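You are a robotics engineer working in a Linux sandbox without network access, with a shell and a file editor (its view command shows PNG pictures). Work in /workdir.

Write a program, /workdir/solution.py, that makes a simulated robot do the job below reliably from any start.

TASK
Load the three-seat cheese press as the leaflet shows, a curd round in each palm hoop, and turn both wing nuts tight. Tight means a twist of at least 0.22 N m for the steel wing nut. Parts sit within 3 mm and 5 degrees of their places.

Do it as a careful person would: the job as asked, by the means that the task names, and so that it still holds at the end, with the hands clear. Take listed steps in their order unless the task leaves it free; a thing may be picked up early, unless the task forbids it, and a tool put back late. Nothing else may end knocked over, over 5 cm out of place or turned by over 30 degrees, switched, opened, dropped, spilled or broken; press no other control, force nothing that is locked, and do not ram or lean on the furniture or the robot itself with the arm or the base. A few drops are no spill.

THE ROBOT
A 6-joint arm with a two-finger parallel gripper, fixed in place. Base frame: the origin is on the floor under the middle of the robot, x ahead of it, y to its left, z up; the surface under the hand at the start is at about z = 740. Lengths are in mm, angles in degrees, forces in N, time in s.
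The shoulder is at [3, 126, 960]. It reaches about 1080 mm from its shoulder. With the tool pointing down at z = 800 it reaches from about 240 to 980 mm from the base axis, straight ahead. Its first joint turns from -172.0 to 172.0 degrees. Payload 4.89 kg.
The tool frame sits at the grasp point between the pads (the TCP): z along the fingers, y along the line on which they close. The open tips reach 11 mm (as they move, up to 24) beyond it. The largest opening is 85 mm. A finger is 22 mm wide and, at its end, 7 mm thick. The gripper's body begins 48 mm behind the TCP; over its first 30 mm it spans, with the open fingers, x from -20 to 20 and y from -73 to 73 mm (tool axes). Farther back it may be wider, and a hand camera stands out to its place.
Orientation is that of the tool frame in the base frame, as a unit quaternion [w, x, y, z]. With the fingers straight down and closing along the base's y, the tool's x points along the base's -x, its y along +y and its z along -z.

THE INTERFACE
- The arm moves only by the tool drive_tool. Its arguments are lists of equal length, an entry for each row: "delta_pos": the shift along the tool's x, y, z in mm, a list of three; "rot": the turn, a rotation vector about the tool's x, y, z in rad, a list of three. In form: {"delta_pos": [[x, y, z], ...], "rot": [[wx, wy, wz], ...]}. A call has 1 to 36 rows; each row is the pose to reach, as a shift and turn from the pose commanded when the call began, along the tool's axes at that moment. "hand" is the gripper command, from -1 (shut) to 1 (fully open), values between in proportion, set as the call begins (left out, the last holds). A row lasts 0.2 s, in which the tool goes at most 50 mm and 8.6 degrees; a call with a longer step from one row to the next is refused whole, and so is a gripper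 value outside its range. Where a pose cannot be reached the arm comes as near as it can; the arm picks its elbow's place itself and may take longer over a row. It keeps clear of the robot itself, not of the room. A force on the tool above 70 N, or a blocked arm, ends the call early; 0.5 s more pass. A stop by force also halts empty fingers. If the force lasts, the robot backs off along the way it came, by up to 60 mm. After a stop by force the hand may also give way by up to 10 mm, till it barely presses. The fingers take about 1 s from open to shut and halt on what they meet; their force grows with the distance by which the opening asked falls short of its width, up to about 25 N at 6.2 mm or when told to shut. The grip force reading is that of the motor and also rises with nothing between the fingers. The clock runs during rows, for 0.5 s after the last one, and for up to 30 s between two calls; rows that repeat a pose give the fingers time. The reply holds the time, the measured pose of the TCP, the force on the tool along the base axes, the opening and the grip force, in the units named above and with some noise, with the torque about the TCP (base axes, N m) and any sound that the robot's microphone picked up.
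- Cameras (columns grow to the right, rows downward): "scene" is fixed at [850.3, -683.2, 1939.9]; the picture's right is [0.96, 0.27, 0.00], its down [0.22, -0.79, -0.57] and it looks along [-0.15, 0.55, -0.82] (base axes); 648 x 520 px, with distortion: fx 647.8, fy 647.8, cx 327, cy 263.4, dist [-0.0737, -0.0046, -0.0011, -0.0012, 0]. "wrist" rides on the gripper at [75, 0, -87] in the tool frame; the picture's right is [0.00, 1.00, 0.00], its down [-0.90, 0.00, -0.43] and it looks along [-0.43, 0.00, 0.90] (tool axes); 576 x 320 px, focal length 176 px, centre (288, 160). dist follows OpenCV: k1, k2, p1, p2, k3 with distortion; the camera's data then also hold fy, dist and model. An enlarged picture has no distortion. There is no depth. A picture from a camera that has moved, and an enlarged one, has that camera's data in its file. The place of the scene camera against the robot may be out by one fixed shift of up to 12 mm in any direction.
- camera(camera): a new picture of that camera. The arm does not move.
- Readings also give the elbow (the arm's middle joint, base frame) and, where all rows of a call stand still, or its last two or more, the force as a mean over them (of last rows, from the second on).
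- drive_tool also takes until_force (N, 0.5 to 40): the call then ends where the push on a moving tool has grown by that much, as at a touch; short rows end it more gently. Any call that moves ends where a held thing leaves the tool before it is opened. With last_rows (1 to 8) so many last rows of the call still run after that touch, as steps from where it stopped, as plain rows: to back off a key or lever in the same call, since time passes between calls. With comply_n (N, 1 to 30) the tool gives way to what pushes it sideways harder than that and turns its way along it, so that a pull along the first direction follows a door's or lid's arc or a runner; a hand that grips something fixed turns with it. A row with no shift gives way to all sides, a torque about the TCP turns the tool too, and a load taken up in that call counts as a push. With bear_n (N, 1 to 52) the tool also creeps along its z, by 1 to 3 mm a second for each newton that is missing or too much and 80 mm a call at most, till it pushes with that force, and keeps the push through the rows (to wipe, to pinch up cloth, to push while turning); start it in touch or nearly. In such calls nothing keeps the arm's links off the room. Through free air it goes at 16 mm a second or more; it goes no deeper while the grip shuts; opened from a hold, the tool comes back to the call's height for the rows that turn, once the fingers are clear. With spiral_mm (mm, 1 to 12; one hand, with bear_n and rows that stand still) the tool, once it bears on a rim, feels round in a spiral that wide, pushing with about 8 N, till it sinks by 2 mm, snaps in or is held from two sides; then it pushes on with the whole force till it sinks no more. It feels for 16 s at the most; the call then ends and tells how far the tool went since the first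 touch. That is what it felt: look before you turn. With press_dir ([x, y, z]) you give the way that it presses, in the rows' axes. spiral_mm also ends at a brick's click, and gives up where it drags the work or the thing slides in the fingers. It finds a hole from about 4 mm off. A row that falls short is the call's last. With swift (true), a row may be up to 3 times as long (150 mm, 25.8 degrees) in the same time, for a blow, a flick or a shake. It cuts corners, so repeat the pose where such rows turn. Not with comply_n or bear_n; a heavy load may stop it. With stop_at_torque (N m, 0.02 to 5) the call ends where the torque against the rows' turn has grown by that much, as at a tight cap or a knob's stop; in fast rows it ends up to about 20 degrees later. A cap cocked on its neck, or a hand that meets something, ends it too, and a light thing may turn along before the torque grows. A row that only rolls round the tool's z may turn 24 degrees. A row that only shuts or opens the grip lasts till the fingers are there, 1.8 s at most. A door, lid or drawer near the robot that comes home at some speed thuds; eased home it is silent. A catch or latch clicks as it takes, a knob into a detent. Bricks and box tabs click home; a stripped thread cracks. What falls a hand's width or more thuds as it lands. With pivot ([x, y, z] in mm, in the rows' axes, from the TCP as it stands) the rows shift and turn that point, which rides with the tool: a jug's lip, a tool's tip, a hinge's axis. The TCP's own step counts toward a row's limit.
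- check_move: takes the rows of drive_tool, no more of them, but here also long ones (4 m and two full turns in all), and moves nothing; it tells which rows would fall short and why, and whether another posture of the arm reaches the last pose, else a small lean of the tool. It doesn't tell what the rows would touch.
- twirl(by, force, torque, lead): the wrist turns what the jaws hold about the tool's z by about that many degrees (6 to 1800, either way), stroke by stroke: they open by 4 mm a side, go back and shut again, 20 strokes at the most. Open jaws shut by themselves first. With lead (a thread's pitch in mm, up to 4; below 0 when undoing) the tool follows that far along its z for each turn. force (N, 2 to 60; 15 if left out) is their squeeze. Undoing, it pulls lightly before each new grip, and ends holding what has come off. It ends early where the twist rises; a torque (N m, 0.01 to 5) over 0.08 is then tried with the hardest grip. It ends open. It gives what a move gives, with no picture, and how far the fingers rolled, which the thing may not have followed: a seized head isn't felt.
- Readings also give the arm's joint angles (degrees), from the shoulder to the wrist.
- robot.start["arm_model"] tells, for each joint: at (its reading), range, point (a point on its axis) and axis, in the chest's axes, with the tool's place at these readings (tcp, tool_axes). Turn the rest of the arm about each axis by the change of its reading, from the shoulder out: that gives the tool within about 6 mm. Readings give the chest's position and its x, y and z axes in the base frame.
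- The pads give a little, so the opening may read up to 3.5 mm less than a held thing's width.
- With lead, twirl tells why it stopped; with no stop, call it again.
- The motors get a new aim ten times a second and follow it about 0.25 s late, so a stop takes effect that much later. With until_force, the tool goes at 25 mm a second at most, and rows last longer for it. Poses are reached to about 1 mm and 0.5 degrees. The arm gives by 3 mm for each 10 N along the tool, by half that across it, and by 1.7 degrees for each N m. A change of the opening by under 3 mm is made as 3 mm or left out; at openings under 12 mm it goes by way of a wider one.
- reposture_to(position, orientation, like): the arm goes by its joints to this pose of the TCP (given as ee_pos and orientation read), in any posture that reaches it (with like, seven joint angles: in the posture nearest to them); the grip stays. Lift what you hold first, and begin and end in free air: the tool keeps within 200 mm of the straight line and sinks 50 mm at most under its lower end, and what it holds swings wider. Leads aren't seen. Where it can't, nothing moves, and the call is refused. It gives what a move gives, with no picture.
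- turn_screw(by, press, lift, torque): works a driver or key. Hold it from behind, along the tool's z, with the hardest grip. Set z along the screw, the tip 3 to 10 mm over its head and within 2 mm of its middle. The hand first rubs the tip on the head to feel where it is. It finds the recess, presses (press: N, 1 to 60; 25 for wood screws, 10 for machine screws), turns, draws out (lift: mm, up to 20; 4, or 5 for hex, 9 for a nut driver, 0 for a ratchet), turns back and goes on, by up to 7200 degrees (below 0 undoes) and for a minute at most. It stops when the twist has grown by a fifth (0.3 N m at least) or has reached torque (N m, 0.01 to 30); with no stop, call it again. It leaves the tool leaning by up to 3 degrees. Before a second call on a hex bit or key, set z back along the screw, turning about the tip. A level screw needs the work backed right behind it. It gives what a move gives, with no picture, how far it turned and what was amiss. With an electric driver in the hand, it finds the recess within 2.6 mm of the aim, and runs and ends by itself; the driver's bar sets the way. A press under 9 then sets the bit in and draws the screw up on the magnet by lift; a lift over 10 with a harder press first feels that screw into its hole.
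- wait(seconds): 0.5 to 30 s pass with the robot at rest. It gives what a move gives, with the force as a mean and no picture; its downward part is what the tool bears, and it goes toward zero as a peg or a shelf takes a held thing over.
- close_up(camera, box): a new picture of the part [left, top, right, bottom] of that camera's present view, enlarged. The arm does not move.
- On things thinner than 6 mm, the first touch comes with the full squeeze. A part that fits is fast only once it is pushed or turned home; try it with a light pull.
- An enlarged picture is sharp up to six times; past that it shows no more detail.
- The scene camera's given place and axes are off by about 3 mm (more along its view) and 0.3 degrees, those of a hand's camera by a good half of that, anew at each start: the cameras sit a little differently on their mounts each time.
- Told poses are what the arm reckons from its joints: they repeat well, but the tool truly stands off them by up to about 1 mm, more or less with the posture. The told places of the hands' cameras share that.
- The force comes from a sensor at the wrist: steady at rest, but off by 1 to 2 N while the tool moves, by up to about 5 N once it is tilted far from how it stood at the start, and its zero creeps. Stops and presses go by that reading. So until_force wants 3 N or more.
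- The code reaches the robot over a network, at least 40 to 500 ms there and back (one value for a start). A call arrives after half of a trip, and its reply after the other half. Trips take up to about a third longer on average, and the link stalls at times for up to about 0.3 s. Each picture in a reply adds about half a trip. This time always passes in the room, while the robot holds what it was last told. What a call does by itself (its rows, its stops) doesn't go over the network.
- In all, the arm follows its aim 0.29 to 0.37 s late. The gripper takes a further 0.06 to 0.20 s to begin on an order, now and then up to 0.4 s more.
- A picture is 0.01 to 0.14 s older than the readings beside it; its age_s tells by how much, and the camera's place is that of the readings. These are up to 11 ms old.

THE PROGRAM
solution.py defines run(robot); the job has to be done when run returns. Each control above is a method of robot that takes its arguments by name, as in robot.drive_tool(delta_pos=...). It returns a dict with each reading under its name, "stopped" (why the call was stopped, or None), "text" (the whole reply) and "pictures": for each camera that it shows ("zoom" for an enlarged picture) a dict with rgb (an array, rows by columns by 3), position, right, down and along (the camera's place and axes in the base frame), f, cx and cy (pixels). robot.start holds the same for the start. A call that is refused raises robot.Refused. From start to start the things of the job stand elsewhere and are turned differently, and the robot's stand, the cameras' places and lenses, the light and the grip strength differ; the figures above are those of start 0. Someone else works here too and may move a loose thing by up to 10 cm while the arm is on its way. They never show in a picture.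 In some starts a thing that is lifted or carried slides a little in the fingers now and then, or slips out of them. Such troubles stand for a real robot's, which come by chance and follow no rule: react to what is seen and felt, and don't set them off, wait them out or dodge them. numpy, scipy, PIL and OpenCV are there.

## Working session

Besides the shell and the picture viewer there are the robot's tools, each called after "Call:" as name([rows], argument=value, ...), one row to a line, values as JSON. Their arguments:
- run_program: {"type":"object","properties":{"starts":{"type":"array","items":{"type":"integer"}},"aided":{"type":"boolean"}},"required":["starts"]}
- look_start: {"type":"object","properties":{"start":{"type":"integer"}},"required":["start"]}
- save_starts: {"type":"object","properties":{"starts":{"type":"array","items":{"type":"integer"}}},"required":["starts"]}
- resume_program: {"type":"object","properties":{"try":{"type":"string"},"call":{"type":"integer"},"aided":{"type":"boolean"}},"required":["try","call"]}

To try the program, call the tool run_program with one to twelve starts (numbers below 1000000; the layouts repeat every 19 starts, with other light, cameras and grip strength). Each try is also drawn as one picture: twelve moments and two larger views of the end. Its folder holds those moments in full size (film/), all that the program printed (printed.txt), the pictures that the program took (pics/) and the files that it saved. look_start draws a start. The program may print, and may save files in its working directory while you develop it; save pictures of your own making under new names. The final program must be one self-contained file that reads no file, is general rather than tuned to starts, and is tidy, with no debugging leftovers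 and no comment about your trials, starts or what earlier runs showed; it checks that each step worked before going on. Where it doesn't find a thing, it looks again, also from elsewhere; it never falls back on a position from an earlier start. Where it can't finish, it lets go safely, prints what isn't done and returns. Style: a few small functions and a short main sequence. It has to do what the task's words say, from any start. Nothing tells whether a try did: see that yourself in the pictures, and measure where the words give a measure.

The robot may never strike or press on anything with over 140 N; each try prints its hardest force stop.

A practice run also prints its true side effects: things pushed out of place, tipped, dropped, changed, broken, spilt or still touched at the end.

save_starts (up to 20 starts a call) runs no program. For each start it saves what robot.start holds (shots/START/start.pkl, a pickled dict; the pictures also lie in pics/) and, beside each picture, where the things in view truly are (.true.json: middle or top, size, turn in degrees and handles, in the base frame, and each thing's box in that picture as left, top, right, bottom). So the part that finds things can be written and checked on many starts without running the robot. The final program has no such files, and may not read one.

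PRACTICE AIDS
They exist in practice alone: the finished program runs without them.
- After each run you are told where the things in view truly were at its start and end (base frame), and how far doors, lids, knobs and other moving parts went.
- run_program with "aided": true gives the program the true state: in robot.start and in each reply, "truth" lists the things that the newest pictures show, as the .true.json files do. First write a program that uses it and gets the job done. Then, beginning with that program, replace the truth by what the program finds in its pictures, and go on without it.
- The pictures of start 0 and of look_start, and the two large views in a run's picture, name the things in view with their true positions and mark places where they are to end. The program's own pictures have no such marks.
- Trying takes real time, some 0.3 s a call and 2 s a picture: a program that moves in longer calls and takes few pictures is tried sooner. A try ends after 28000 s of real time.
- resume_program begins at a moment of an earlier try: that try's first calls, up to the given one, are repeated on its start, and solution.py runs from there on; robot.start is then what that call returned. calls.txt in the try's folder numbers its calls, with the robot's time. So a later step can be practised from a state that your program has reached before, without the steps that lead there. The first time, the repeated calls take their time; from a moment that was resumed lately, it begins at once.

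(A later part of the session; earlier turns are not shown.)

```bash
cd /workdir && cat src/g_job.py && cat stage_nut.py
```

```text
# ---------------------------------------------------------------- handling

class Grip(NamedTuple):
    width: float     # in the fingers
    tips: float      # height of the fingertips over the part's base
    floor: float     # least height of their lowest corner
    across: float    # width when the part lies on its side
    spot: float      # where along its axis it is taken then


class Grasp(NamedTuple):
    part: Part
    base: np.ndarray    # the part's pose, with the end that is to be uppermost
    pose: np.ndarray    # the tool's pose
    width: float
    slant: float        # the angle between their axes


GRIPS = {
    'hoop': Grip(59, 22, 2, 59, 32),
    'curd': Grip(50, 18, 13, 50, 25),
    'follower': Grip(26, 18, 16, 51, 17),
    'beam': Grip(32, 4, 2, 20, 10),
    'collar': Grip(26, 2.5, 1.5, 26, 17),
    'nut': Grip(4.5, 15, 15, 46, 19.5),
}


def grasps(part):
    """The ways to take a part. Hoops, curds and collars are alike at both ends."""
    grip, tilt = GRIPS[part.name], tilt_of(part.pose)
    bases = [part.pose if tilt > 5 else shift(*part.pose[:3, 3]) @ spin('z', heading(part.pose[:, 0]))]
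    if part.lying and part.name in ('hoop', 'curd', 'collar'):
        bases.append(part.pose @ shift(z=part.kind.height) @ spin('x', 180))
    wing = 12 * (part.name == 'nut' and not part.lying)    # leaning fingers would pass between a nut's wings
    for base in bases:
        frame, (width, tips, floor) = base, grip[:3]
        if part.lying:
            spot = moved(base, (0, 0, grip.spot))
            frame = shift(*spot[:2], max(spot[2] - 13, part.bottom + 1.5)) @ spin('z', heading(base[:, 2]))
            if part.kind.slab:
                frame = shift(*spot[:2], spot[2] + 6) @ spin('z', heading(base[:, 0]))
            width, tips, floor = grip.across, 0, 0
        elif not part.kind.oblong:
            frame = base @ spin('z', heading(base[2]))
        for yaw in (0, 180) if part.kind.oblong or 5 < tilt < 175 else range(0, 360, 15):
            for lean in (0, 10, -10, 20, -20, 32, -32, 45, -45):
                edge = 11 * lean / 45
                lift = max(tips, floor + (11 - abs(edge)) * abs(np.sin(np.radians(lean))))
                pose = (frame @ spin('z', yaw) @ shift(-wing * np.sign(lean), 0, lift) @ attitude(0, lean)
                        @ shift(-edge, 0, -tip(width)))
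                yield Grasp(part, base, pose, width, tilt_of(inverse(base) @ pose @ DOWN))


class Hand:
    """Picks parts up, stands them upright and puts them down."""

    def __init__(self, bench):
        self.bench, self.arm, self.strength, self.tried = bench, bench.arm, 30.0, []

    def cost(self, way):
        """What speaks against a grasp: its slant, the way there, and having been tried before."""
        arm = self.arm
        slant = (7 + way.slant / 20 + max(way.slant - 45, 0) / 4) * (way.slant > 3)
        travel = np.linalg.norm(turn_between(arm.pose, way.pose)) / 4 + apart(way.pose, arm.pose) / 300
        repeats = sum(np.abs((pose - way.pose)[:3] * (20, 20, 20, 1)).max() < 5 for pose in self.tried)
        return slant + travel + abs(arm.winding(way.pose)) / 120 + 3 * repeats

    def choose(self, parts):
        """The grasp with the most room for its cost, and the opening to come with."""
        arm, options = self.arm, []
        for part in parts:
            ways = [way for way in grasps(part) if arm.works_at(way.pose)]
            costs = [self.cost(way) for way in ways]
            for play, aside, enough in ((16, 0, 10), (8, 0, 6), (8, 2, 2), (8, -2, 2)) if ways else ():
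                shifted = [way._replace(pose=way.pose @ shift(y=aside)) for way in ways]
                rooms = self.bench.room([way.pose for way in shifted], ways[0].width + play, part)
                options += [(min(room, enough) + 3 * min(room, 0) - cost, way, way.width + play)
                            for room, cost, way in zip(rooms, costs, shifted)]
        if not options:
            raise Trouble(f'a {parts[0].name} is out of reach')
        _, way, opening = max(options, key=lambda option: option[0])
        merit, room = _, self.bench.room([way.pose], opening, way.part)[0]  #dbg
        say('  grasp', way.part.name, np.round(way.pose[:3, 3]), 'merit', round(merit, 1), 'room', round(room), 'slant', round(way.slant), 'roll', round(arm.posture(way.pose)[5]), 'opening', opening)  #dbg
        return way, opening

    def sight(self, name):
        """Goes over a loose part and looks at it, searching for it if it has gone. Returns the part."""
        for _ in range(6):
            way, opening = self.choose([part for part in self.bench.named(name) if not part.loaded])
            was = way.part.middle
            self.bench.hover(was, heading(way.pose[:, 1]) - 90, opening=opening)
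            if not self.bench.look(way.part, 24):
                self.bench.search(way.part)
            elif apart(was, way.part.middle) < 15:
                return way.part
        raise Trouble(f'a {name} is not to be found')

    def skim(self, way, opening):
        """Feels for the table, and sets the fingertips so that they just clear it as they close."""
        growth = (tip(opening) - tip(way.width)) * way.pose[2, 2]
        self.arm.lower(raised(way.pose, -growth - 7), way.pose[2, 3] - np.arange(0, 11, 3))
        say('  skim touched', round(self.arm.pose[2, 3] - way.pose[2, 3] + growth, 1))  #dbg
        self.arm.go(at_height(way.pose, self.arm.pose[2, 3] + growth + 0.3))

    def pinch(self):
        """Closes on a curd just enough to hold it, by less the stronger the gripper is."""
        for squeeze in (45, 58):
            self.arm.grip(54)
            self.arm.grip(48.7 - squeeze / self.strength)
            if self.arm.reply['grip_force'] > 2:
                return

    def above(self, pose, by, opening, part):
        """A pose at least so far above another, and higher if that gives the hand room."""
        poses = [raised(pose, by + more) for more in range(0, 91, 15)]
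        return poses[np.argmax(self.bench.room(poses, opening, part) > 3)]

    def take(self, way, opening):
        """Comes down round a part, feeling for anything in the way, and grips it."""
        arm, part = self.arm, way.part
        top = part.top - moved(way.pose, hand_points(opening)[0])[:, 2].min() + way.pose[2, 3]
        over = self.above(way.pose, max(top + 14 - way.pose[2, 3], 45), opening, part)
        self.bench.travel(over, opening, max(arm.pose[2, 3], over[2, 3]))
        self.tried.append(way.pose)
        if arm.lower(way.pose, [top, way.pose[2, 3]]) and arm.pose[2, 3] > way.pose[2, 3] + 2:
            raise Mishap(f'the fingers met something beside a {part.name}')
        if part.name == 'nut' and part.lying:
            self.skim(way, opening)
        if part.name == 'curd':
            self.pinch()
        else:
            arm.grip(0)
            self.strength = arm.reply['grip_force']
        if abs(arm.opening - way.width) > 4 or arm.reply['grip_force'] < 0.7:
            raise Mishap(f'the fingers missed a {part.name}')
        hold = inverse(arm.pose) @ way.base
        hold[1, 3] -= Part(part.name, hold).middle[1, 3]
        arm.held = part, hold if way.slant > 3 else shift(*hold[:3, 3]) @ DOWN

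    def drag(self, way, opening):
        """Presses on a part that is too cramped to be gripped and draws it aside; tells whether it did."""
        arm, bench, part = self.arm, self.bench, way.part
        room, plumb = bench.room([way.pose], opening, part)[0], next(grasps(part)).pose
        if room > -1:
            return False
        crest = part.points[part.points[:, 2] > part.top - 1].mean(0)
        steps = np.vstack([ring(far, 0)[::2] for far in (20, 40, 60)])
        rooms = np.maximum(*(bench.room([shift(*step) @ plumb @ spin('z', turn) for step in steps], opening, part)
                             for turn in (0, 180)))
        rooms = np.minimum(rooms, bench.chart.read(bench.chart.bare, crest + steps) - 30)
        best = np.argmax(np.minimum(rooms, 15) - np.linalg.norm(steps, axis=1) / 8)
        slide = shift(*steps[best])
        poses = [shift(*crest) @ attitude(yaw, lean) @ shift(z=-tip(0))
                 for lean in (0, 25, -25) for yaw in range(0, 360, 15)]
        poses = [pose for pose in poses if arm.works_at(pose) and arm.works_at(slide @ pose)]
        if rooms[best] < room + 4 or not poses:
            return False
        turns = [np.linalg.norm(turn_between(arm.pose, pose)) + tilt_of(pose @ DOWN) / 10 for pose in poses]
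        pose = poses[np.argmax(np.minimum(bench.room(poses, 0, part), 10) - turns)]
        say('  drag', round(room), round(rooms[best]), np.round(steps[best]), 'room', np.round(bench.room([pose], 0, part)), 'lean', round(tilt_of(pose @ DOWN)))  #dbg
        bench.travel(self.above(pose, 20, 0, part), 1)
        arm.lower(raised(pose, -14), [pose[2, 3]])
        pressed = raised(arm.pose, -2)
        arm.drive([pressed] * 2 + arm.line(pressed, slide @ pressed, 4))
        part.pose = slide @ part.pose
        arm.rise()
        return True

    def fetch(self, name):
        """Ends with a part of this kind square in the fingers."""
        for _ in range(6):
            way, opening = self.choose([self.sight(name)])
            if way.part.kind.oblong and self.drag(way, opening):
                continue
            self.take(way, opening)
            if way.slant <= 3:
                return
            self.set_aside()
        raise Mishap(f'a {name} does not stand upright')

    def release(self):
        self.arm.let_go()
        self.arm.grip(min(self.arm.opening + 16, 85))

    def resting(self):
        """The tool's pose that lays the held part over the origin: upright, or at the least tilt that it keeps."""
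        part, hold = self.arm.held
        lean = np.degrees(np.arctan2(-hold[0, 2], -hold[2, 2]))
        if abs(lean) > 80:
            lean -= np.sign(lean) * min((tilt for tilt in part.kind.tilts if tilt >= abs(lean) - 45), default=0)
        pose = attitude(0, np.clip(lean, -45, 45))
        if abs(hold[1, 2]) > 0.7:    # the beam on its edge is leant past its balance, so that it settles flat
            pose = spin('x', -46 * np.sign(hold[2, 1])) @ inverse(hold)
        held, fingers = Part(part.name, pose @ hold), moved(pose, hand_points(self.arm.opening)[0])
        return shift(*-held.middle[:2, 3], -min(held.bottom, fingers[:, 2].min() - 1)) @ pose

    def free_place(self):
        """The tool's pose that lays the held part in the open, where it is easy to take again."""
        arm, bench, (part, hold), rest = self.arm, self.bench, self.arm.held, self.resting()
        again = min(grasps(Part(part.name, rest @ hold)), key=lambda way: way.slant).pose
        spots = box(*(np.arange(-360, 361, 30),) * 2, (0,)) + at_height(arm.pose @ hold, TABLE)[:3, 3]
        gaps = [other.gap(spots) for other in bench.beside(part)] + [bench.chart.read(bench.chart.bare, spots) - 45]
        merits = np.minimum(np.min(gaps, 0), 65) - np.linalg.norm(spots - arm.pose[:3, 3], axis=1) / 15
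        options = []
        for k in np.argsort(-merits):
            for yaw in range(0, 360, 30):
                down, retake = (shift(*spots[k]) @ spin('z', yaw) @ pose for pose in (rest, again))
                if arm.works_at(down, 15) and arm.works_at(retake, 25):
                    room = min(*bench.room([down, retake], arm.opening + 16, part),
                               *bench.room([down], arm.opening, part, hold), 15)
                    options.append((merits[k] + 5 * room - 4 * np.linalg.norm(turn_between(arm.pose, down)), down))
            if len(options) > 150:
                break
        if not options:
            raise Trouble(f'there is no free place for a {part.name}')
        return max(options, key=lambda option: option[0])[1]

    def set_aside(self):
        arm, bench, pose = self.arm, self.bench, self.free_place()
        hold, merit = arm.held[1], 0  #dbg
        say('  aside', np.round((pose @ hold)[:3, 3]), 'tilt', round(tilt_of(pose @ hold)), 'merit', round(merit))  #dbg
        bench.travel(raised(pose, 20))
        arm.lower(raised(pose, -4), [pose[2, 3]])
        self.release()
        arm.go(arm.pose @ shift(z=-20))
        arm.rise()

    def recover(self):
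        """Ends with the hand empty and raised."""
        for _ in range(3):
            with suppress(Mishap):
                if self.arm.held:
                    self.set_aside()
                else:
                    self.release()
                    self.arm.rise()
                return
        raise Trouble('the hand does not come free')


# ---------------------------------------------------------------- the job

class Slot(NamedTuple):
    name: str
    along: float      # place along the bed
    rim: float        # height of the part's base where it enters,
    release: float    # where it is let go,
    rest: float       # and where it ends
    under: str        # what it is put on or in


SLOTS = [*(Slot('hoop', seat, 28, 21, 21, 'seat') for seat in SEATS),
         *(Slot('curd', seat, 65, 49, 21, 'hoop') for seat in SEATS),
         *(Slot('follower', seat, 65, 51, 51, 'hoop') for seat in SEATS),
         Slot('beam', 0, STUD_TOP, 87, 87, 'follower'),
         *(Slot('collar', stud, STUD_TOP, 107, 107, 'stud') for stud in STUDS),
         *(Slot('nut', stud, STUD_TOP, 126.4, 125.5, 'collar') for stud in STUDS)]
CENTRED = 2.5               # how far off a part may sit where no stud guides it
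PITCH = 1.25                # of the studs' thread
SEATED = 119.5              # height of a tight nut's base
WOUND = 170.0               # how far the last joint turns either way
SNUG, TIGHT = 0.12, 0.45    # twists; the second is twice what is asked, to allow for the sensor


class Press:
    """Loads the press and tightens it."""

    def __init__(self, bench):
        self.bench, self.arm, self.hand, self.filled = bench, bench.arm, Hand(bench), {}

    def place(self, slot, height):
        return self.bench.bed.pose @ shift(slot.along, 0, height)

    def goal(self, slot, turn):
        return self.place(slot, slot.release) @ spin('z', turn) @ inverse(self.arm.held[1])

    def go_beside(self, slot):
        """Carries the held part to the side of the bed, next to its slot. Returns the turn it has there."""
        arm, bench, (part, hold) = self.arm, self.bench, self.arm.held
        turns, opening, options = (0, 180), arm.opening, []
        if slot.name == 'nut':
            turns = [WOUND - 22 - arm.winding(self.goal(slot, 0))]
        for turn in turns:
            goal = self.goal(slot, turn)
            for side in (-100, 100):
                gate = shift(*bench.bed.pose[:2, 1] * side, max(slot.rim + 12, 58) - slot.release) @ goal
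                if arm.reaches(goal) and arm.reaches(gate):
                    room = min(*bench.room([goal], opening + 16, part), *bench.room([gate], opening, part, hold))
                    cost, route = bench.plan(gate)
                    options.append((cost + 3 * max(10 - room, 0) ** 2 + len(route) / 4, turn, gate))
        if not options:
            raise Trouble('the bed is out of reach')
        _, turn, gate = min(options, key=lambda option: option[0])
        bench.travel(gate)
        return turn

    def approach(self, slot):
        """Brings the held part next to its slot and looks at both. Returns the turn it is to have."""
        turn = self.go_beside(slot)
        height = next((other.rest for other in SLOTS if other.name == slot.under), 0)
        if not self.bench.shows(Part(slot.under, self.place(slot, height))):
            self.bench.find_bed()
            turn = self.go_beside(slot)
        self.bench.look_in_hand()
        return turn

    def insert(self, slot, turn):
        """Lowers the held part into its slot, feeling for the way in if it stops short."""
        arm, limit = self.arm, max((slot.rim - slot.release) / 3, 2.3)
        for _ in range(3):
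            goal = self.goal(slot, turn)
            over = raised(goal, max(slot.rim + 12, 58) - slot.release)
            arm.drive(arm.line(arm.pose, over, 25) + [over])
            arm.lower(raised(goal, -3 * (slot.name != 'curd')), [goal[2, 3], goal[2, 3] + slot.rim - slot.release])
            if arm.pose[2, 3] - goal[2, 3] > limit and slot.name != 'curd':
                arm.drive([arm.pose] * 3, bear_n=6, spiral_mm=4)
            say('  placed', slot.name, 'high', round(arm.pose[2, 3] - goal[2, 3], 1))  #dbg
            if arm.pose[2, 3] - goal[2, 3] < limit + 5 * (slot.name == 'nut'):
                return
            arm.rise()
            self.bench.look_at_bed(0)
            self.bench.look_in_hand()
        raise Mishap(f'a {slot.name} does not go into its place')

    def put(self, slot):
        """Fetches a part and brings it into its slot; a nut is given its first turn."""
        self.hand.fetch(slot.name)
        self.insert(slot, self.approach(slot))
        if slot.name == 'nut':
            self.arm.roll(self.arm.winding() + WOUND, 15, bear_n=3, stop_at_torque=SNUG)

    def centre(self, slot, part):
        """Shifts a part to the middle of its seat; a curd is pushed there with the wall of its hoop."""
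        arm, seat = self.arm, self.place(slot, slot.rest)
        handle = min(self.bench.named(slot.name.replace('curd', 'hoop')), key=lambda other: apart(other.pose, seat))
        self.hand.take(*self.hand.choose([handle]))
        arm.let_go()
        home = shift(*(seat - handle.pose)[:2, 3]) @ arm.pose
        arm.drive([shift(*(seat - part.pose)[:2, 3] * 1.4 / apart(seat, part.pose), 0.7) @ home] * 4 + [home] * 2)
        handle.pose = seat

    def occupant(self, slot):
        """The part that is newly seen to sit in a slot, or None."""
        bench = self.bench
        for part in bench.named(slot.name):
            if not part.loaded and apart(part.pose, self.place(slot, 0)) < 30:
                local = inverse(bench.bed.pose) @ part.pose
                if not bench.look_at_bed(0):
                    bench.find_bed()
                    bench.hover(self.place(slot, 0), heading(bench.bed.pose[:, 0]))
                seen = bench.seated(slot.name, self.place(slot, slot.rest))
                part.pose = bench.bed.pose @ local if seen is None else seen
                if seen is not None:
                    return part
        return None

    def load(self, slot):
        """Fills a slot, starting afresh after a mishap."""
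        part = None
        for _ in range(10):
            try:
                if part:
                    self.centre(slot, part)
                else:
                    self.put(slot)
                self.hand.release()
                self.arm.rise()
            except Mishap as mishap:
                print('Trying again:', mishap)
                say('  MISHAP', mishap)  #dbg
                self.hand.recover()
            part = self.occupant(slot)
            if part and (slot.rim == STUD_TOP or apart(part.pose, self.place(slot, 0)) < CENTRED):
                part.loaded, self.filled[slot] = True, part
                return
        raise Trouble(f'a {slot.name} is not in its place')

    def seize(self, nut):
        """Takes a nut on its stud by the boss, with the wings between the fingers and the wrist wound back."""
        arm, bench, reach = self.arm, self.bench, shift(z=4 + tip(17)) @ DOWN
        over = raised(nut.pose @ reach, 40)
        bench.travel(over @ spin('z', arm.winding(over) - np.clip(arm.winding(), -WOUND, WOUND)), 34, over[2, 3])
        seen = bench.seated('nut', nut.pose)
        if seen is None:
            raise Mishap('a nut is not seen on its stud')
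        nut.pose, aligned = seen, arm.winding(seen @ reach)
        roll = min(WOUND, WOUND + 22 - (WOUND + 22 - aligned) % 180)
        arm.roll(arm.winding() - roll)
        pose = seen @ reach @ spin('z', aligned - roll)
        if arm.lower(pose, [pose[2, 3] + 21, pose[2, 3]]) and arm.pose[2, 3] > pose[2, 3] + 2:
            raise Mishap('the fingers met the top of a nut')
        arm.grip(0)
        if abs(arm.opening - 17) > 4:
            raise Mishap('the fingers missed a nut')

    def run_down(self, height):
        """Turns the hand as far as the wrist goes, slowly near the seat; tells whether the nut came snug."""
        near = height < SEATED + 1.5
        return self.arm.roll(self.arm.winding() + WOUND, 5 if near else 15, stop_at_torque=SNUG) and near

    def twist(self, _):
        """Turns the hand in small steps, reading the twist at rest; tells whether the nut came tight."""
        arm, zero = self.arm, self.arm.reply['wrist_torque'][2]
        while arm.winding() > 3 - WOUND:
            arm.drive([arm.pose @ spin('z', 2.5)] * 2)
            if arm.reply['wrist_torque'][2] - zero > TIGHT:
                say('  twists', zero, arm.reply['wrist_torque'][2])  #dbg
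                return True
        return False

    def stroke(self, slot, turn):
        """Takes a nut, turns it and lets it go. Returns what the turn tells, or False after a mishap."""
        arm, nut = self.arm, self.filled[slot]
        try:
            self.seize(nut)
            start = arm.winding()
            done = turn(nut.pose[2, 3] - TABLE)
            turned = start - arm.winding()
            nut.pose = at_height(nut.pose, max(nut.pose[2, 3] - PITCH * turned / 360, TABLE + SEATED))
            say('  stroke turned', round(turned), 'done', done, 'height', round(nut.pose[2, 3] - TABLE, 1))  #dbg
            self.hand.release()
            arm.go(raised(arm.pose, 40))
            return done
        except Mishap as mishap:
            print('Trying again:', mishap)
            say('  MISHAP', mishap)  #dbg
            self.hand.recover()
            self.bench.find_bed()
            self.bench.hover(nut.pose, heading(self.bench.bed.pose[:, 0]))
            if self.bench.seated('nut', nut.pose) is None:
                self.filled.pop(slot).loaded = False
                self.load(slot)
            return False

    def tighten(self, slots):
        """Runs the nuts down by turns, so that the beam stays level, then tightens them, the later one first."""
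        snug = []
        for _ in range(30):
            slot = max((slot for slot in slots if slot not in snug), key=lambda slot: self.filled[slot].pose[2, 3])
            if self.stroke(slot, self.run_down):
                snug.insert(0, slot)
            if len(snug) == len(slots):
                break
        else:
            raise Trouble('a nut does not run down its stud')
        for slot in snug:
            if not any(self.stroke(slot, self.twist) for _ in range(5)):
                raise Trouble('a nut does not come tight')


def run(robot):
    np.set_printoptions(suppress=True)  #dbg
    bench = Bench(Arm(robot))
    press = Press(bench)
    try:
        bench.survey()
        for slot in SLOTS:
            press.load(slot)
        press.tighten(SLOTS[-2:])
        bench.arm.rise()
        print('The press is loaded and both nuts are tight.')
    except (Trouble, Mishap) as trouble:
        undone = [slot.name for slot in SLOTS if slot not in press.filled] + ['tightening']
        print(f'Stopped: {trouble}. Not done:', ', '.join(undone))
        with suppress(Trouble):
            press.hand.recover()
    finally:  #dbg
        dump()  #dbg

def run(robot):
    np.set_printoptions(suppress=True)
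    rng = np.random.default_rng(int(robot.start['pictures']['wrist']['rgb'].sum()))
    bench = Bench(Arm(robot)); press = Press(bench); arm, hand = bench.arm, press.hand
    try:
        bench.survey()
        for k in range(6):
            try:
                for n, nut in enumerate(bench.named('nut')):
                    nut.loaded = n != k % 2
                nut = hand.sight('nut')
                for _ in range(60):
                    base = shift(*nut.middle[:2, 3], TABLE) @ spin('z', rng.uniform(0, 360)) @ shift(rng.uniform(-100, 100), 72 - 6 * (not nut.lying))
                    phantoms = [Part('bed', base, True), Part('beam', raised(base, 87), True)]
                    bench.parts += phantoms
                    way, opening = hand.choose([nut])
                    done = hand.drag(way, opening)
                    for phantom in phantoms:
                        bench.parts.remove(phantom)
                    if done:
                        break
                hand.sight('nut')
                if k == 3:
                    hand.fetch('nut'); hand.set_aside()
            except Mishap as mishap:
                print('mishap', mishap); say('  MISHAP', mishap); hand.recover()
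    except (Trouble, Mishap) as trouble:
        print('Stopped', trouble)
    finally:
        dump()
```

```bash
cd /workdir && ls runs/041_start218 runs/041_start218/pics && cat runs/041_start218/calls.txt | cut -c1-200 | head -40 && cat show.py && cat src/a_geom.py src/b_arm.py
```

```text
runs/041_start218:
calls.txt
film
film.png
log.pkl
pics
printed.txt
solution.py
trace.txt

runs/041_start218/pics:
000_scene.json
000_scene.png
000_wrist.json
000_wrist.png
002_zoom.json
002_zoom.png
005_zoom.json
005_zoom.png
007_zoom.json
007_zoom.png
010_zoom.json
010_zoom.png
012_zoom.json
012_zoom.png
015_zoom.json
015_zoom.png
018_zoom.json
018_zoom.png
021_zoom.json
021_zoom.png
024_zoom.json
024_zoom.png
027_zoom.json
027_zoom.png
030_zoom.json
030_zoom.png
039_zoom.json
039_zoom.png
041_zoom.json
041_zoom.png
044_zoom.json
044_zoom.png
047_zoom.json
047_zoom.png
049_zoom.json
049_zoom.png
052_zoom.json
052_zoom.png
054_zoom.json
054_zoom.png
057_zoom.json
057_zoom.png
059_zoom.json
059_zoom.png
062_zoom.json
062_zoom.png
064_zoom.json
064_zoom.png
066_zoom.json
066_zoom.png
068_zoom.json
068_zoom.png
071_zoom.json
071_zoom.png
073_zoom.json
073_zoom.png
075_zoom.json
075_zoom.png
078_zoom.json
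078_zoom.png
080_zoom.json
080_zoom.png
082_zoom.json
082_zoom.png
085_zoom.json
085_zoom.png
1 4.7 s drive_tool
2 4.9 s close_up
3 7.9 s drive_tool
4 8.2 s close_up
5 11.2 s drive_tool
6 11.4 s close_up
7 14.5 s drive_tool
8 14.7 s close_up
9 17.4 s drive_tool
10 17.6 s close_up
11 25.0 s drive_tool
12 25.3 s close_up
13 31.3 s drive_tool
14 31.5 s close_up
15 36.3 s drive_tool
16 36.6 s close_up
17 41.4 s drive_tool
18 41.6 s close_up
19 46.4 s drive_tool
20 46.6 s close_up
21 60.0 s drive_tool
22 60.2 s close_up
23 66.8 s drive_tool
24 69.9 s drive_tool
25 74.4 s drive_tool
26 76.2 s drive_tool
27 81.8 s drive_tool
28 82.1 s close_up
29 85.2 s drive_tool
30 85.4 s close_up
31 90.2 s drive_tool
32 90.5 s close_up
33 106.2 s drive_tool
34 106.5 s close_up
35 109.3 s drive_tool
36 109.6 s close_up
37 112.4 s drive_tool
38 112.7 s close_up
39 115.7 s drive_tool
40 116.0 s close_up
import sys; from ds import *; from mont import mont
L=load('runs/'+sys.argv[1]); ims=[]
for a in sys.argv[2:]:
    e=L[int(a)]; im=rgb(e)[:,:,::-1].copy(); cv2.putText(im,f"{a} {e['tag']}",(4,16),0,0.6,(0,255,255),2); ims.append(im)
mont(ims,'tmp/m.png',3 if len(ims)<10 else 4,1.0 if len(ims)<7 else 0.75)
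"""Loads the three-seat cheese press and tightens its wing nuts. Units: mm, degrees, N, N m.

The wrist camera surveys the table, and the parts are found by fitting their outlines to its pictures.
They go on in the leaflet's order: hoops, curds, followers, beam, collars, nuts. Each is looked at before
it is taken and after it is let go, and lowered by feel. The nuts are tightened by the twist at the wrist.
"""
from contextlib import suppress
from dataclasses import dataclass
from typing import NamedTuple

import cv2
import numpy as np
from scipy import ndimage
from scipy.spatial.transform import Rotation

TABLE = 740.0
CRUISE = TABLE + 205          # a height of the TCP that clears the loaded press
SEATS = (-80.0, 0.0, 80.0)    # along the bed, from its middle
STUDS = (-130.0, 130.0)
STUD_TOP = 129.3              # above the table


class Mishap(Exception):
    """Something went amiss; the step is worth another try."""


class Trouble(Exception):
    """A step that could not be brought off."""


# ---------------------------------------------------------------- poses (4 x 4 matrices)

def shift(x=0.0, y=0.0, z=0.0):
    pose = np.eye(4)
    pose[:3, 3] = x, y, z
    return pose


def spin(axis, degrees):
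    pose = np.eye(4)
    pose[:3, :3] = Rotation.from_euler(axis, degrees, degrees=True).as_matrix()
    return pose


def moved(pose, points):
    return np.asarray(points, float) @ pose[:3, :3].T + pose[:3, 3]


def turn_between(a, b):
    return Rotation.from_matrix(a[:3, :3].T @ b[:3, :3]).as_rotvec()


def heading(vector):
    return np.degrees(np.arctan2(vector[1], vector[0]))


def tilt_of(pose):
    return np.degrees(np.arccos(np.clip(pose[2, 2], -1, 1)))


def apart(a, b):
    return np.hypot(*(a[:2, 3] - b[:2, 3]))


def raised(pose, by):
    return shift(z=by) @ pose


def at_height(pose, z):
    return raised(pose, z - pose[2, 3])


DOWN = spin('y', 180)
inverse = np.linalg.inv


def attitude(yaw, lean=0.0):
    """Fingers down with the camera behind as seen along yaw; a lean swings the tips forward."""
    return spin('z', yaw) @ spin('y', -lean) @ DOWN


def tip(opening):
    """How far the fingertips reach beyond the TCP."""
    return np.sqrt(57.15 ** 2 - (opening / 2 - 4.9) ** 2) - 32.0


# ---------------------------------------------------------------- the arm

class Arm:
    """Straight moves, long moves and the gripper, in the base frame."""
    SIDE, WRIST, OFFSET = 133.7, 242.0, 100.0    # the wrist's distance from the arm's plane, the TCP and the forearm
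    LEFT, RIGHT = 120.0, 105.0                   # how far it swings clear of the robot's body
    STAND = (185.0, 150.0, 815.0)                # the stand's top corner at the front left

    def __init__(self, robot):
        self.robot = robot
        self.hub = np.add(robot.start['chest position'], robot.start['arm_model']['point'][0])
        self.held = None    # the part in the fingers and its pose in the tool frame
        self.note(robot.start)

    def note(self, reply):
        self.reply = reply
        self.pose = shift(*reply['ee_pos'])
        self.pose[:3, :3] = Rotation.from_quat(np.roll(reply['orientation'], -1)).as_matrix()
        self.opening = reply['grip_width']
        return reply

    def bearing(self, pose):
        return heading(pose[:2, 3] - self.hub[:2])

    def posture(self, pose):
        """A pose as swing, wrist radius, TCP height, pitch, roll and turn of the last joint."""
        wrist = pose[:3, 3] - self.WRIST * pose[:3, 2] - self.hub
        out = np.sqrt(max(wrist[0] ** 2 + wrist[1] ** 2 - self.SIDE ** 2, 1.0))
        swing = (heading(wrist) - heading((out, self.SIDE)) + 180) % 360 - 180
        hand = Rotation.from_matrix((spin('z', -swing) @ pose @ DOWN)[:3, :3])
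        return np.r_[swing, out, pose[2, 3], hand.as_euler('YXZ', degrees=True)]

    def winding(self, pose=None):
        """The last joint's turn at a pose, or else the present one."""
        return self.posture(self.pose if pose is None else pose)[5]

    def pose_of(self, posture):
        swing, out, z, *hand = posture
        pose = shift(*self.hub) @ spin('z', swing) @ shift(out, self.SIDE) @ spin('YXZ', hand) @ DOWN
        return at_height(pose @ shift(z=self.WRIST), z)

    def bounds(self, posture):
        """The least and greatest wrist radius; on the left, the robot's body keeps the upper arm from leaning back."""
        swing, _, z, pitch, sway, _ = posture
        pitch, sway, back = np.radians([pitch, sway, np.interp(swing, (15, 36, 70, 120), (-50, -15, -14, 4))])
        rise = z - self.hub[2] + self.WRIST * np.cos(pitch) * np.cos(sway) + self.OFFSET * np.sin(pitch)
        spans, rises = (185, 806, 392), (rise, rise, rise - 425 * np.cos(back))
        near, far, forearm = np.sqrt(np.maximum(np.square(spans) - np.square(rises), 0))
        offset = self.OFFSET * np.cos(pitch)
        return max(offset + near, offset + forearm + 425 * np.sin(back), 215), offset + far

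    def within(self, posture):
        """The pose of a posture, moved as far as it takes to be within reach."""
        swing, out, *rest = posture
        least, most = self.bounds(posture)
        return self.pose_of([np.clip(swing, 1 - self.RIGHT, self.LEFT - 1), np.clip(out, least + 1, most - 1), *rest])

    def reaches(self, pose, spare=0.0):
        swing, out, *_, roll = posture = self.posture(pose)
        least, most = self.bounds(posture)
        return least + spare < out < most - spare and -self.RIGHT < swing < self.LEFT and abs(roll) < 171

    def works_at(self, pose, spare=0.0):
        """Tells whether the arm reaches a pose and can come to it from above."""
        return self.reaches(pose, spare) and self.reaches(at_height(pose, CRUISE), spare)

    def links(self, pose):
        """Points under the end of the forearm and the link that joins it to the wrist."""
        swing, _, _, pitch = self.posture(pose)[:4]
        wrist = shift(*moved(pose, (0, 0, -self.WRIST))) @ spin('z', swing)
        joint = wrist @ shift(*moved(spin('y', pitch), (-self.OFFSET, 0, 0)))
        link, forearm = box((-40, 0, 40), range(-185, 61, 35), (-48,)), box((-80, -120), (-165, -130, -95), (-35,))
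        return moved(joint, np.vstack([link, forearm]))

    def carried(self):
        """The held part, where it now is."""
        part, hold = self.held
        return Part(part.name, self.pose @ hold)

    def let_go(self):
        """Notes that the held part has left the fingers here."""
        if self.held:
            self.held[0].pose = self.carried().pose
            self.held = None

    def drive(self, poses, **options):
        """Runs through the poses; tells whether a stop that was asked for came."""
        feeling = options.keys() - {'hand'}
        for first in range(0, len(poses), 36):
            rows, opening = poses[first:first + 36], self.opening
            try:
                stop = self.note(self.robot.drive_tool(
                    delta_pos=[(inverse(self.pose) @ row)[:3, 3].tolist() for row in rows],
                    rot=[turn_between(self.pose, row).tolist() for row in rows], **options))['stopped']
            except self.robot.Refused as refusal:
                raise Mishap(f'a move was refused: {refusal}') from None
            trace('drive', self, rows[-1], options)  #dbg
            if 'left the tool' in (stop or '') or self.held and self.reply['grip_force'] < 0.7:
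                self.note(self.robot.wait(seconds=1))
                if abs(self.opening - opening) > 2.5 or self.reply['grip_force'] < 0.7:
                    self.let_go()
                raise Mishap('a part has slipped')
            if stop and (not feeling or 'blocked' in stop or 'limit' in stop):
                raise Mishap(stop)
            if stop:
                return True
            if not feeling and np.linalg.norm((self.pose - rows[-1])[:3, 3]) > 8:
                raise Mishap('the arm fell short')
        return False

    @staticmethod
    def line(start, end, step=45.0, turn=8.0):
        """Poses along a straight line, at most a step and a turn apart."""
        way, rotation = end[:3, 3] - start[:3, 3], turn_between(start, end)
        count = int(max(np.linalg.norm(way) / step, np.degrees(np.linalg.norm(rotation)) / turn)) + 1
        poses = [shift(*(way * k / count)) @ start for k in range(1, count + 1)]
        for k, pose in enumerate(poses, 1):
            pose[:3, :3] = start[:3, :3] @ Rotation.from_rotvec(rotation * k / count).as_matrix()
        return poses

    def go(self, pose, step=40.0):
        self.drive(self.line(self.pose, pose, step))

    def route(self, pose, height, reach=560):
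        """Poses at a height from over the hand to over a pose; on the way the wrist draws in to a reach."""
        stations = [self.posture(at_height(end, height)) for end in (self.pose, self.pose, pose, pose)]
        for station in stations[1:3]:
            station[1] = np.clip(station[1], 300, reach)
        postures = stations[:1]
        for a, b in zip(stations, stations[1:]):
            count = int(np.abs((b - a) / (1.2, 15, 15, 2, 2, 3)).max() + 0.9)
            postures += [a + (b - a) * k / count for k in range(1, count + 1)]
        return [self.within(posture) for posture in postures]

    def follow(self, route, pose, step=42.0, opening=0):
        """Rises to a route, follows it and sinks to a pose, without cutting those two corners."""
        rows = self.line(self.pose, route[0], step) + route[:1]
        for here, ahead in zip(route, route[1:]):
            if len(self.line(rows[-1], ahead, step, 7.5)) > 1:
                rows += self.line(rows[-1], here, step)
        rows += self.line(rows[-1], route[-1], step) + route[-1:] + self.line(route[-1], pose, step)
        self.drive(rows, **({'hand': opening / 42.5 - 1} if opening else {}))

    def roll(self, by, step=22.0, **options):
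        """Turns the hand about its own axis, clockwise from above; tells whether a stop came."""
        angles = np.linspace(0, by, int(abs(by) / step) + 2)[1:]
        return self.drive([self.pose @ spin('z', angle) for angle in angles], **options)

    def rise(self):
        self.go(self.within(self.posture(at_height(self.pose, max(CRUISE, self.pose[2, 3])))))

    def grip(self, opening):
        self.note(self.robot.drive_tool(delta_pos=[[0, 0, 0]] * 2, rot=[[0, 0, 0]] * 2, hand=opening / 42.5 - 1))
        trace('grip', self, self.pose, opening)  #dbg

    def lower(self, pose, slow_at, force=4.0):
        """Sinks to a pose, creeping near the given heights; tells whether something was touched."""
        heights = [self.pose[2, 3]]
        while heights[-1] > pose[2, 3]:
            near = min(abs(heights[-1] - 1 - z) for z in slow_at)
            heights.append(max(heights[-1] - np.clip(near / 2, 1.2, 5.0), pose[2, 3]))
        rows = [at_height(pose, z) for z in heights]
        return self.drive(self.line(self.pose, rows[0]) + rows[1:], until_force=force)
```

```bash
cd /workdir && cat src/c_plan.py src/d_fit.py
```

```text
# ---------------------------------------------------------------- the parts

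def ring(radius, z, x=0.0):
    angles = np.arange(40) * np.pi / 20
    return np.column_stack([x + radius * np.cos(angles), radius * np.sin(angles), np.full(40, z)])


def box(xs, ys, zs):
    return np.stack(np.meshgrid(xs, ys, zs), -1).reshape(-1, 3).astype(float)


def drum(radius, low, high, bevel):
    return np.vstack([ring(radius - bevel, low), ring(radius, low + bevel),
                      ring(radius, high - bevel), ring(radius - bevel, high)])


def plank(x, y, high, bevel):
    return np.vstack([box((bevel - x, x - bevel), (bevel - y, y - bevel), (0, high)),
                      box((-x, x), (-y, y), (bevel, high - bevel))])


WING = np.array([(x, y, z) for x, z in ((10.4, 1.4), (22, 13), (23, 20.7), (19, 25), (13, 23), (6.6, 13))
                 for y in (-2.1, 2.1)])
PETAL = [(2, 0, 21), (11.6, -3.2, 21), (23, 0, 21), (11.6, 3.2, 21)]
PETALS = [moved(spin('z', turn), PETAL) for turn in range(0, 360, 60)]
# the convex pieces of each shape; seat and stud are details of the bed, and face is the top of a curd
SOLIDS = {
    'bed': [plank(152, 55, 28, 1)],
    'seat': [ring(32.5, 28)],
    'stud': [drum(4, 107, STUD_TOP, 0.5)],
    'beam': [plank(150, 16, 20, 0.4)],
    'board': [plank(105, 40, 10, 0.5)],
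    'follower': [drum(25.5, 0, 14, 1), drum(12.5, 13, 36, 1)],
    'hoop': [drum(29.6, 0, 43.6, 1.5)],
    'curd': [drum(25, 0, 29.8, 3.6)],
    'face': [ring(21.9, 30)],
    'collar': [drum(12.9, 0, 11.5, 1.1)],
    'nut': [np.vstack([ring(10, 0), ring(7.5, 13)]), WING, WING * (-1, 1, 1)],
}
# further edges that show from above
MARKS = {
    'bed': [moved(shift(seat), petal) for seat in SEATS for petal in PETALS],
    'seat': PETALS,
    'hoop': [ring(27.5, 43.2)],
    'beam': [ring(5.5, 19, stud) for stud in STUDS * 2],    # twice, to weigh against its long edges
    'curd': SOLIDS['face'],
    'follower': [ring(12.2, 35.6)],
    'collar': [ring(5.9, 11.8), ring(12.6, 11)],
    'nut': [ring(4.1, 13), ring(7.5, 13)],
}


class Kind(NamedTuple):
    count: int
    half: tuple      # half sizes of the footprint, before it is rounded out
    round: float
    height: float
    tint: tuple      # colour against the table, as log ratios of red and blue to green
    tilts: tuple     # those in which it can rest, the usual one first

    @property
    def oblong(self):
        return self.half[0] > 0

    @property
    def slab(self):
        return self.half[1] > 0


KINDS = {
    'bed': Kind(1, (152, 55), 0, 28, (0.40, -0.35), (0,)),
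    'seat': Kind(0, (0, 0), 32.5, 28, (0.40, -0.35), (0,)),
    'stud': Kind(0, (0, 0), 4, STUD_TOP, (0.13, -0.10), (0,)),
    'beam': Kind(1, (150, 16), 0, 20, (0.43, -0.19), (0, 90)),
    'board': Kind(1, (105, 40), 0, 10, (0.14, -0.13), (0,)),
    'follower': Kind(3, (0, 0), 25.5, 36, (0.33, -0.37), (0, 20, 90, 120, 180)),
    'hoop': Kind(3, (0, 0), 29.5, 44, (0.23, -0.35), (0, 20, 90)),
    'curd': Kind(3, (0, 0), 25, 30, (0.16, -0.18), (0, 20, 35, 90)),
    'face': Kind(0, (0, 0), 22, 30, (0.16, -0.18), (0,)),
    'collar': Kind(2, (0, 0), 13, 12, (0.32, -0.53), (0, 25, 90)),
    'nut': Kind(2, (13, 0), 10, 25, (0.13, -0.10), (103, 0)),
}


def rests(name, tilts, levels=(0,), yaws=None):
    """The poses in which a part can rest at these levels, with its middle over the origin."""
    poses = []
    for tilt in tilts:
        pose = spin('x', tilt) @ shift(z=-KINDS[name].height / 2)
        pose = raised(pose, TABLE - moved(pose, np.vstack(SOLIDS[name]))[:, 2].min())
        if yaws is not None:
            turns = yaws
        elif tilt % 180:
            turns = range(0, 360, 45 if tilt < 45 else 15)
        else:
            turns = range(0, 180, 10) if KINDS[name].oblong else (0,)
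        poses += [raised(spin('z', turn) @ pose, level) for level in levels for turn in turns]
    return poses


@dataclass(eq=False)
class Part:
    """A thing and its pose: origin in the middle of its base, z along its axis."""
    name: str
    pose: np.ndarray
    loaded: bool = False

    @property
    def kind(self):
        return KINDS[self.name]

    @property
    def lying(self):
        return tilt_of(self.pose) > 45

    @property
    def middle(self):
        return self.pose @ shift(z=self.kind.height / 2)

    @property
    def points(self):
        return moved(self.pose, np.vstack(SOLIDS[self.name]))

    @property
    def top(self):
        return self.points[:, 2].max()

    @property
    def bottom(self):
        return self.points[:, 2].min()

    @property
    def shell(self):
        """Points that leave no wide gaps round the part's lower edge."""
        x, y = self.kind.half
        return moved(self.pose, box(np.linspace(-x, x, 21), (-y, y), (0,))) if y else self.points[::3]

    def overlaps(self, other):
        return self.name == other.name and np.linalg.norm((self.middle - other.middle)[:3, 3]) < 20

    def gap(self, points):
        """Distance of points from the upright prism round the part; a follower has its knob, the bed its studs."""
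        middle = self.middle
        local = moved(inverse(shift(*middle[:3, 3]) @ spin('z', heading(middle[:, 0]))), points)
        out = np.abs(local[..., :2]) - self.kind.half
        beside = np.linalg.norm(np.maximum(out, 0), axis=-1) + np.minimum(out.max(-1), 0) - self.kind.round
        gap = np.maximum(beside, points[..., 2] - self.top)
        if self.name == 'follower' and tilt_of(self.pose) < 5:
            gap = np.maximum(gap, np.minimum(beside + 13, points[..., 2] - self.pose[2, 3] - 14))
        if self.name == 'bed':
            stud = np.hypot(np.abs(local[..., 0]) - STUDS[1], local[..., 1]) - 10
            gap = np.minimum(gap, np.maximum(stud, points[..., 2] - TABLE - STUD_TOP))
        return gap


def hand_points(opening):
    """Points on the outside of the fingers, and of the hand behind them, in the tool frame."""
    end, pad = tip(opening), opening / 2
    fingers = [(x, side * (pad + y), end - back) for x in (-11, 0, 11) for side in (-1, 1)
               for y, back in ((0, 0), (7, 0), (12, 11), (12, 22), (22, 37))]
    body = [(x, y, z) for x, z in ((-20, -48), (20, -48), (-25, -80), (25, -80))
            for y in np.linspace(-1, 1, 9) * (63 + opening / 8)]
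    body += [(x, y, z) for x in (-67, -45, 60, 80, 97) for y in (-20, 0, 20) for z in (-82, -120)]
    body += [(r * np.cos(a), r * np.sin(a), z) for r, z in ((42, -95), (45, -160), (62, -215), (62, -290))
             for a in np.arange(12) * np.pi / 6]
    return np.array(fingers), np.array(body)

# ---------------------------------------------------------------- fitting shapes to pictures

FAINT = 0.015    # the weakest gradient that counts as an edge


def hand_solids(opening):
    """The convex pieces of the hand that block the wrist camera's view."""
    end, pad = tip(opening), opening / 2
    finger = [box((-12, 12), (pad - 0.5, pad + 9), (end - 38, end + 0.5)),
              np.vstack([box((-8, 8), (pad + 6, pad + 12), (end - 12,)),
                         box((-20, 20), (pad + 4, pad + 28), (end - 40,)),
                         box((-20, 20), (15, 76), (-50, -78))])]
    return finger + [solid * (1, -1, 1) for solid in finger] + [box((-37, 37), (-30, 30), (-52, -78))]


class View:
    """A picture of the wrist camera, with the means to hold shapes against it."""

    def __init__(self, picture, eye):
        self.eye, self.opening = eye, eye.arm.opening
        self.told = camera_pose(picture)
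        self.tool = self.told @ inverse(eye.mount)
        self.f, self.centre = picture['f'], np.array([picture['cx'], picture['cy']]) - 0.5
        light = np.log(picture['rgb'].astype(np.float32) + 10)
        self.image = np.dstack([light[..., 0] - light[..., 1], light[..., 2] - light[..., 1], light[..., 1]])
        self.open = np.zeros(light.shape[:2], np.float32)
        self.open[2:-2, 2:-2] = 1
        for solid in hand_solids(self.opening):
            self.hide(moved(self.tool, solid))
        self.cache = {}

    @property
    def camera(self):
        return self.told @ self.eye.error

    def project(self, points):
        camera = self.camera
        local = (points - camera[:3, 3]) @ camera[:3, :3]
        return self.centre + self.f * local[..., :2] / np.maximum(local[..., 2:], 10)

    def scale(self, pose):
        """Pixels to a millimetre at a pose."""
        return self.f / max((inverse(self.told) @ pose)[2, 3], 10)

    def hide(self, solid):
        cv2.fillConvexPoly(self.open, cv2.convexHull(self.project(solid).astype(np.int32)), 0)

    @staticmethod
    def sample(image, pixels):
        pixels = np.atleast_3d(pixels.astype(np.float32).T).T if pixels.ndim < 3 else pixels.astype(np.float32)
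        return cv2.remap(image, pixels, None, cv2.INTER_LINEAR)

    def edges(self, blur):
        """Colour gradients as strength and doubled direction."""
        blur = max(round(blur * 2) / 2, 0.8)
        if blur not in self.cache:
            smooth = cv2.GaussianBlur(self.image * np.float32([2, 2, 1]), (0, 0), blur)
            dy, dx = (slope * blur for slope in np.gradient(smooth, axis=(0, 1)))
            self.cache[blur] = np.dstack([(dx * dx + dy * dy).sum(2), (dx * dx - dy * dy).sum(2), (2 * dx * dy).sum(2)])
        return self.cache[blur]

    def grain(self, blur):
        """Edge directions, about 1 long on any clear edge, and where the picture is open."""
        key = 'grain', max(round(blur * 2) / 2, 0.8)
        if key not in self.cache:
            edges = self.edges(blur)
            near = cv2.GaussianBlur(edges[..., 0], (0, 0), 1.5 * key[1])
            weight = self.open / (0.5 * edges[..., 0] + near * 0.8 + FAINT ** 2)
            self.cache[key] = np.dstack([edges[..., 1] * weight, edges[..., 2] * weight, self.open])
        return self.cache[key]

    def tint(self, name):
        """How well each pixel has the colour of a part."""
        if name not in self.cache:
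            self.cache[name] = likeness(cv2.blur(self.image, (3, 3)) - self.eye.ground, name) * self.open
        return self.cache[name]

    def outline(self, name, pose, count, marks=True):
        """A shape's edge points in its own frame, their normals in the picture, and how many are outer ones."""
        loops = []
        for solid in SOLIDS[name]:
            pixels = self.project(moved(pose, solid)).astype(np.float32)
            loops.append(solid[cv2.convexHull(pixels, returnPoints=False)[:, 0]])
        solids = len(loops)
        sight = self.told[:3, 3] - pose[:3, 3]
        if marks and sight @ pose[:3, 2] > 0.5 * np.linalg.norm(sight):
            loops += MARKS.get(name, [])
        loops = [np.vstack([loop, loop[:1]]) for loop in loops]
        drawn = [self.project(moved(pose, loop)) for loop in loops]
        sides = [np.diff(line, axis=0) for line in drawn]
        runs = [np.r_[0, np.cumsum(np.hypot(*side.T) + 1e-9)] for side in sides]
        pitch = sum(run[-1] for run in runs) / count
        points, normals = [], []
        for k, (loop, side, run) in enumerate(zip(loops, sides, runs)):
            at = np.arange(pitch * (k * 0.618 % 1), run[-1] - 1e-6, pitch)
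            i = np.searchsorted(run, at, 'right') - 1
            length = (run[i + 1] - run[i])[:, None]
            share = (at - run[i])[:, None] / length
            pixels, keep = drawn[k][i] + share * side[i], np.ones(len(at), bool)
            for other in range(solids) if k < solids else ():
                if other != k:
                    offset = pixels[:, None] - drawn[other][:-1]
                    keep &= (sides[other][:, 0] * offset[..., 1] < sides[other][:, 1] * offset[..., 0]).any(1)
            points.append((loop[i] + share * (loop[i + 1] - loop[i]))[keep])
            normals.append((side[i][:, ::-1] * (1, -1) / length)[keep])
        return np.vstack(points), np.vstack(normals), sum(map(len, points[:solids]))

    def trace(self, name, pose, reach, marks=True):
        """Model points, their normals, and the pixels of the best edges within reach."""
        points, normals, _ = self.outline(name, pose, 320 if name in ('bed', 'beam') else 140, marks)
        pixels = self.project(moved(pose, points))
        shown = self.sample(self.open, pixels)[0] > 0.99
        points, normals, pixels = points[shown], normals[shown], pixels[shown]
        if len(points) < 8:
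            return points[:0], normals[:0], pixels[:0]
        span = max(reach * self.scale(pose), 2.5)
        steps = np.linspace(-span, span, 2 * int(span * 2) + 1)
        edges = self.sample(self.edges(span / 8), pixels[:, None] + steps[:, None] * normals[:, None])
        cosine, sine = doubled(normals)
        across = edges[..., 1] * cosine[:, None] + edges[..., 2] * sine[:, None]
        strength = np.sqrt(np.maximum(across, 0))
        peak = (strength >= ndimage.maximum_filter1d(strength, 3, axis=1)) & (across > 0.6 * edges[..., 0])
        peak[:, [0, -1]] = False
        merit = peak * strength * np.exp(-(steps / span) ** 2)
        best = merit.argmax(1)
        rows = np.arange(len(best))
        around = strength[rows[:, None], np.clip(best[:, None] + (-1, 0, 1), 0, len(steps) - 1)]
        vertex = 0.5 * (around[:, 0] - around[:, 2]) / np.minimum(around @ (1, -2, 1), -1e-9)
        found = merit[rows, best] > FAINT / 2
        hits = pixels + (steps[best] + np.clip(vertex, -0.5, 0.5) * (steps[1] - steps[0]))[:, None] * normals
        return points[found], normals[found], hits[found]

    def misses(self, pose, traced):
        """How far the traced points of a shape in this pose lie from their edges, in mm."""
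        points, normals, hits = traced
        return ((self.project(moved(pose, points)) - hits) * normals).sum(1) / self.scale(pose)


def doubled(normals):
    """Cosine and sine of twice the angle of each normal."""
    return normals[:, 0] ** 2 - normals[:, 1] ** 2, 2 * normals.prod(1)


def likeness(colours, name):
    """From 0 to 1, how near colours are to that of a part."""
    tint = np.float32(KINDS[name].tint)
    depth = np.clip(colours[..., :2] @ tint / (tint @ tint), 0.95, 1.3)
    spread = 0.06 + 0.16 * np.hypot(*tint)
    return np.exp(-np.square(colours[..., :2] - depth[..., None] * tint).sum(-1) / spread ** 2)


def camera_pose(picture):
    pose, axes = shift(*picture['position']), np.column_stack([picture['right'], picture['down'], picture['along']])
    pose[:3, :3] = Rotation.from_matrix(axes).as_matrix()
    return pose


def nudge(values):
    """The small pose made of three shifts and three turns."""
    pose = shift(*values[:3])
    pose[:3, :3] = Rotation.from_rotvec(values[3:], degrees=True).as_matrix()
    return pose


def match(views, name, poses, reach, step=2.0):
    """Slides each pose over the table, scoring its outline's edges and the colour within. Returns scores and poses."""
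    grid = np.arange(-(reach // step), reach // step + 1) * step
    slides = box(grid, grid, (0,))
    results = []
    for pose in poses:
        edges = colour = shown = 0.0
        for view in views:
            points, normals, outer = view.outline(name, pose, 72, name != 'bed')
            pixels, scale = view.project(moved(pose, points) + slides[:, None]), view.scale(pose)
            grain = view.sample(view.grain(0.5 * step * scale), pixels)
            cosine, sine = doubled(normals)
            edges += (grain[..., 0] @ cosine + grain[..., 1] @ sine) / len(points)
            colour += view.sample(view.tint(name), (pixels - 2.5 * scale * normals)[:, :outer:2]).mean(1)
            shown += grain[..., 2].mean(1)
        shown = np.maximum(shown + 0.1, 0.7)
        scores = edges / shown * np.minimum(0.25 + 1.25 * colour / shown, 1)
        results.append((scores.max(), shift(*slides[scores.argmax()]) @ pose))
    return results


def solve(misses, play, start, scale):
    """Robust Gauss-Newton; play is how far each value is expected to stray from 0."""
    values, free = np.array(start, float), np.flatnonzero(play)
    for _ in range(3):
        miss = misses(values)
        slopes = np.column_stack([(misses(values + 0.01 * np.eye(len(play))[k]) - miss) / 0.01 for k in free])
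        weight = 1 / (scale ** 2 + miss ** 2) / 4
        prior = 1 / np.square(play)[free]
        values[free] -= np.linalg.solve((slopes.T * weight) @ slopes + np.diag(prior),
                                        (slopes.T * weight) @ miss + prior * values[free])
    return values


def fit(views, name, pose, play, reaches=(3, 2, 1.2), axes=np.eye(4), marks=True):
    """Pulls a pose onto the edges. Play is along and about the axes."""
    frame = axes.copy()
    frame[:3, 3] = moved(pose, (0, 0, KINDS[name].height / 2))
    local, values = inverse(frame) @ pose, np.zeros(6)

    def misses(trial):
        placed = frame @ nudge(trial) @ local
        return np.concatenate([view.misses(placed, traced) for view, traced in zip(views, traces)])

    for reach in reaches:
        traces = [view.trace(name, frame @ nudge(values) @ local, reach, marks) for view in views]
        values = solve(misses, np.array(play, float), values, reach / 4)
    return frame @ nudge(values) @ local


def calibrate(eye, views, pose):
    """Finds how the wrist camera really sits, from pictures of the bed from all sides. Returns the bed's pose."""
    values = np.zeros(12)

    def misses(trial):
        eye.error = nudge(trial[6:])
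        return np.concatenate([view.misses(pose @ nudge(trial[:6]), traced) for view, traced in zip(views, traces)])

    turned = [pose @ spin('z', turn) for turn in range(-3, 4)]
    poses = [max(match([view], 'bed', turned, 24, 3), key=lambda result: result[0])[1] for view in views]
    for reach in (12, 12, 9, 7, 5, 3, 2, 2, 1.5, 1.2):
        traces = [view.trace('bed', seen, reach, reach <= 2) for view, seen in zip(views, poses)]
        values = solve(misses, np.array([20, 20, 0, 0, 0, 5, 4, 4, 6, 0.5, 0.5, 0.5]), values, reach / 4)
        eye.error, poses = nudge(values[6:]), [pose @ nudge(values[:6])] * len(views)
    return poses[0]
```

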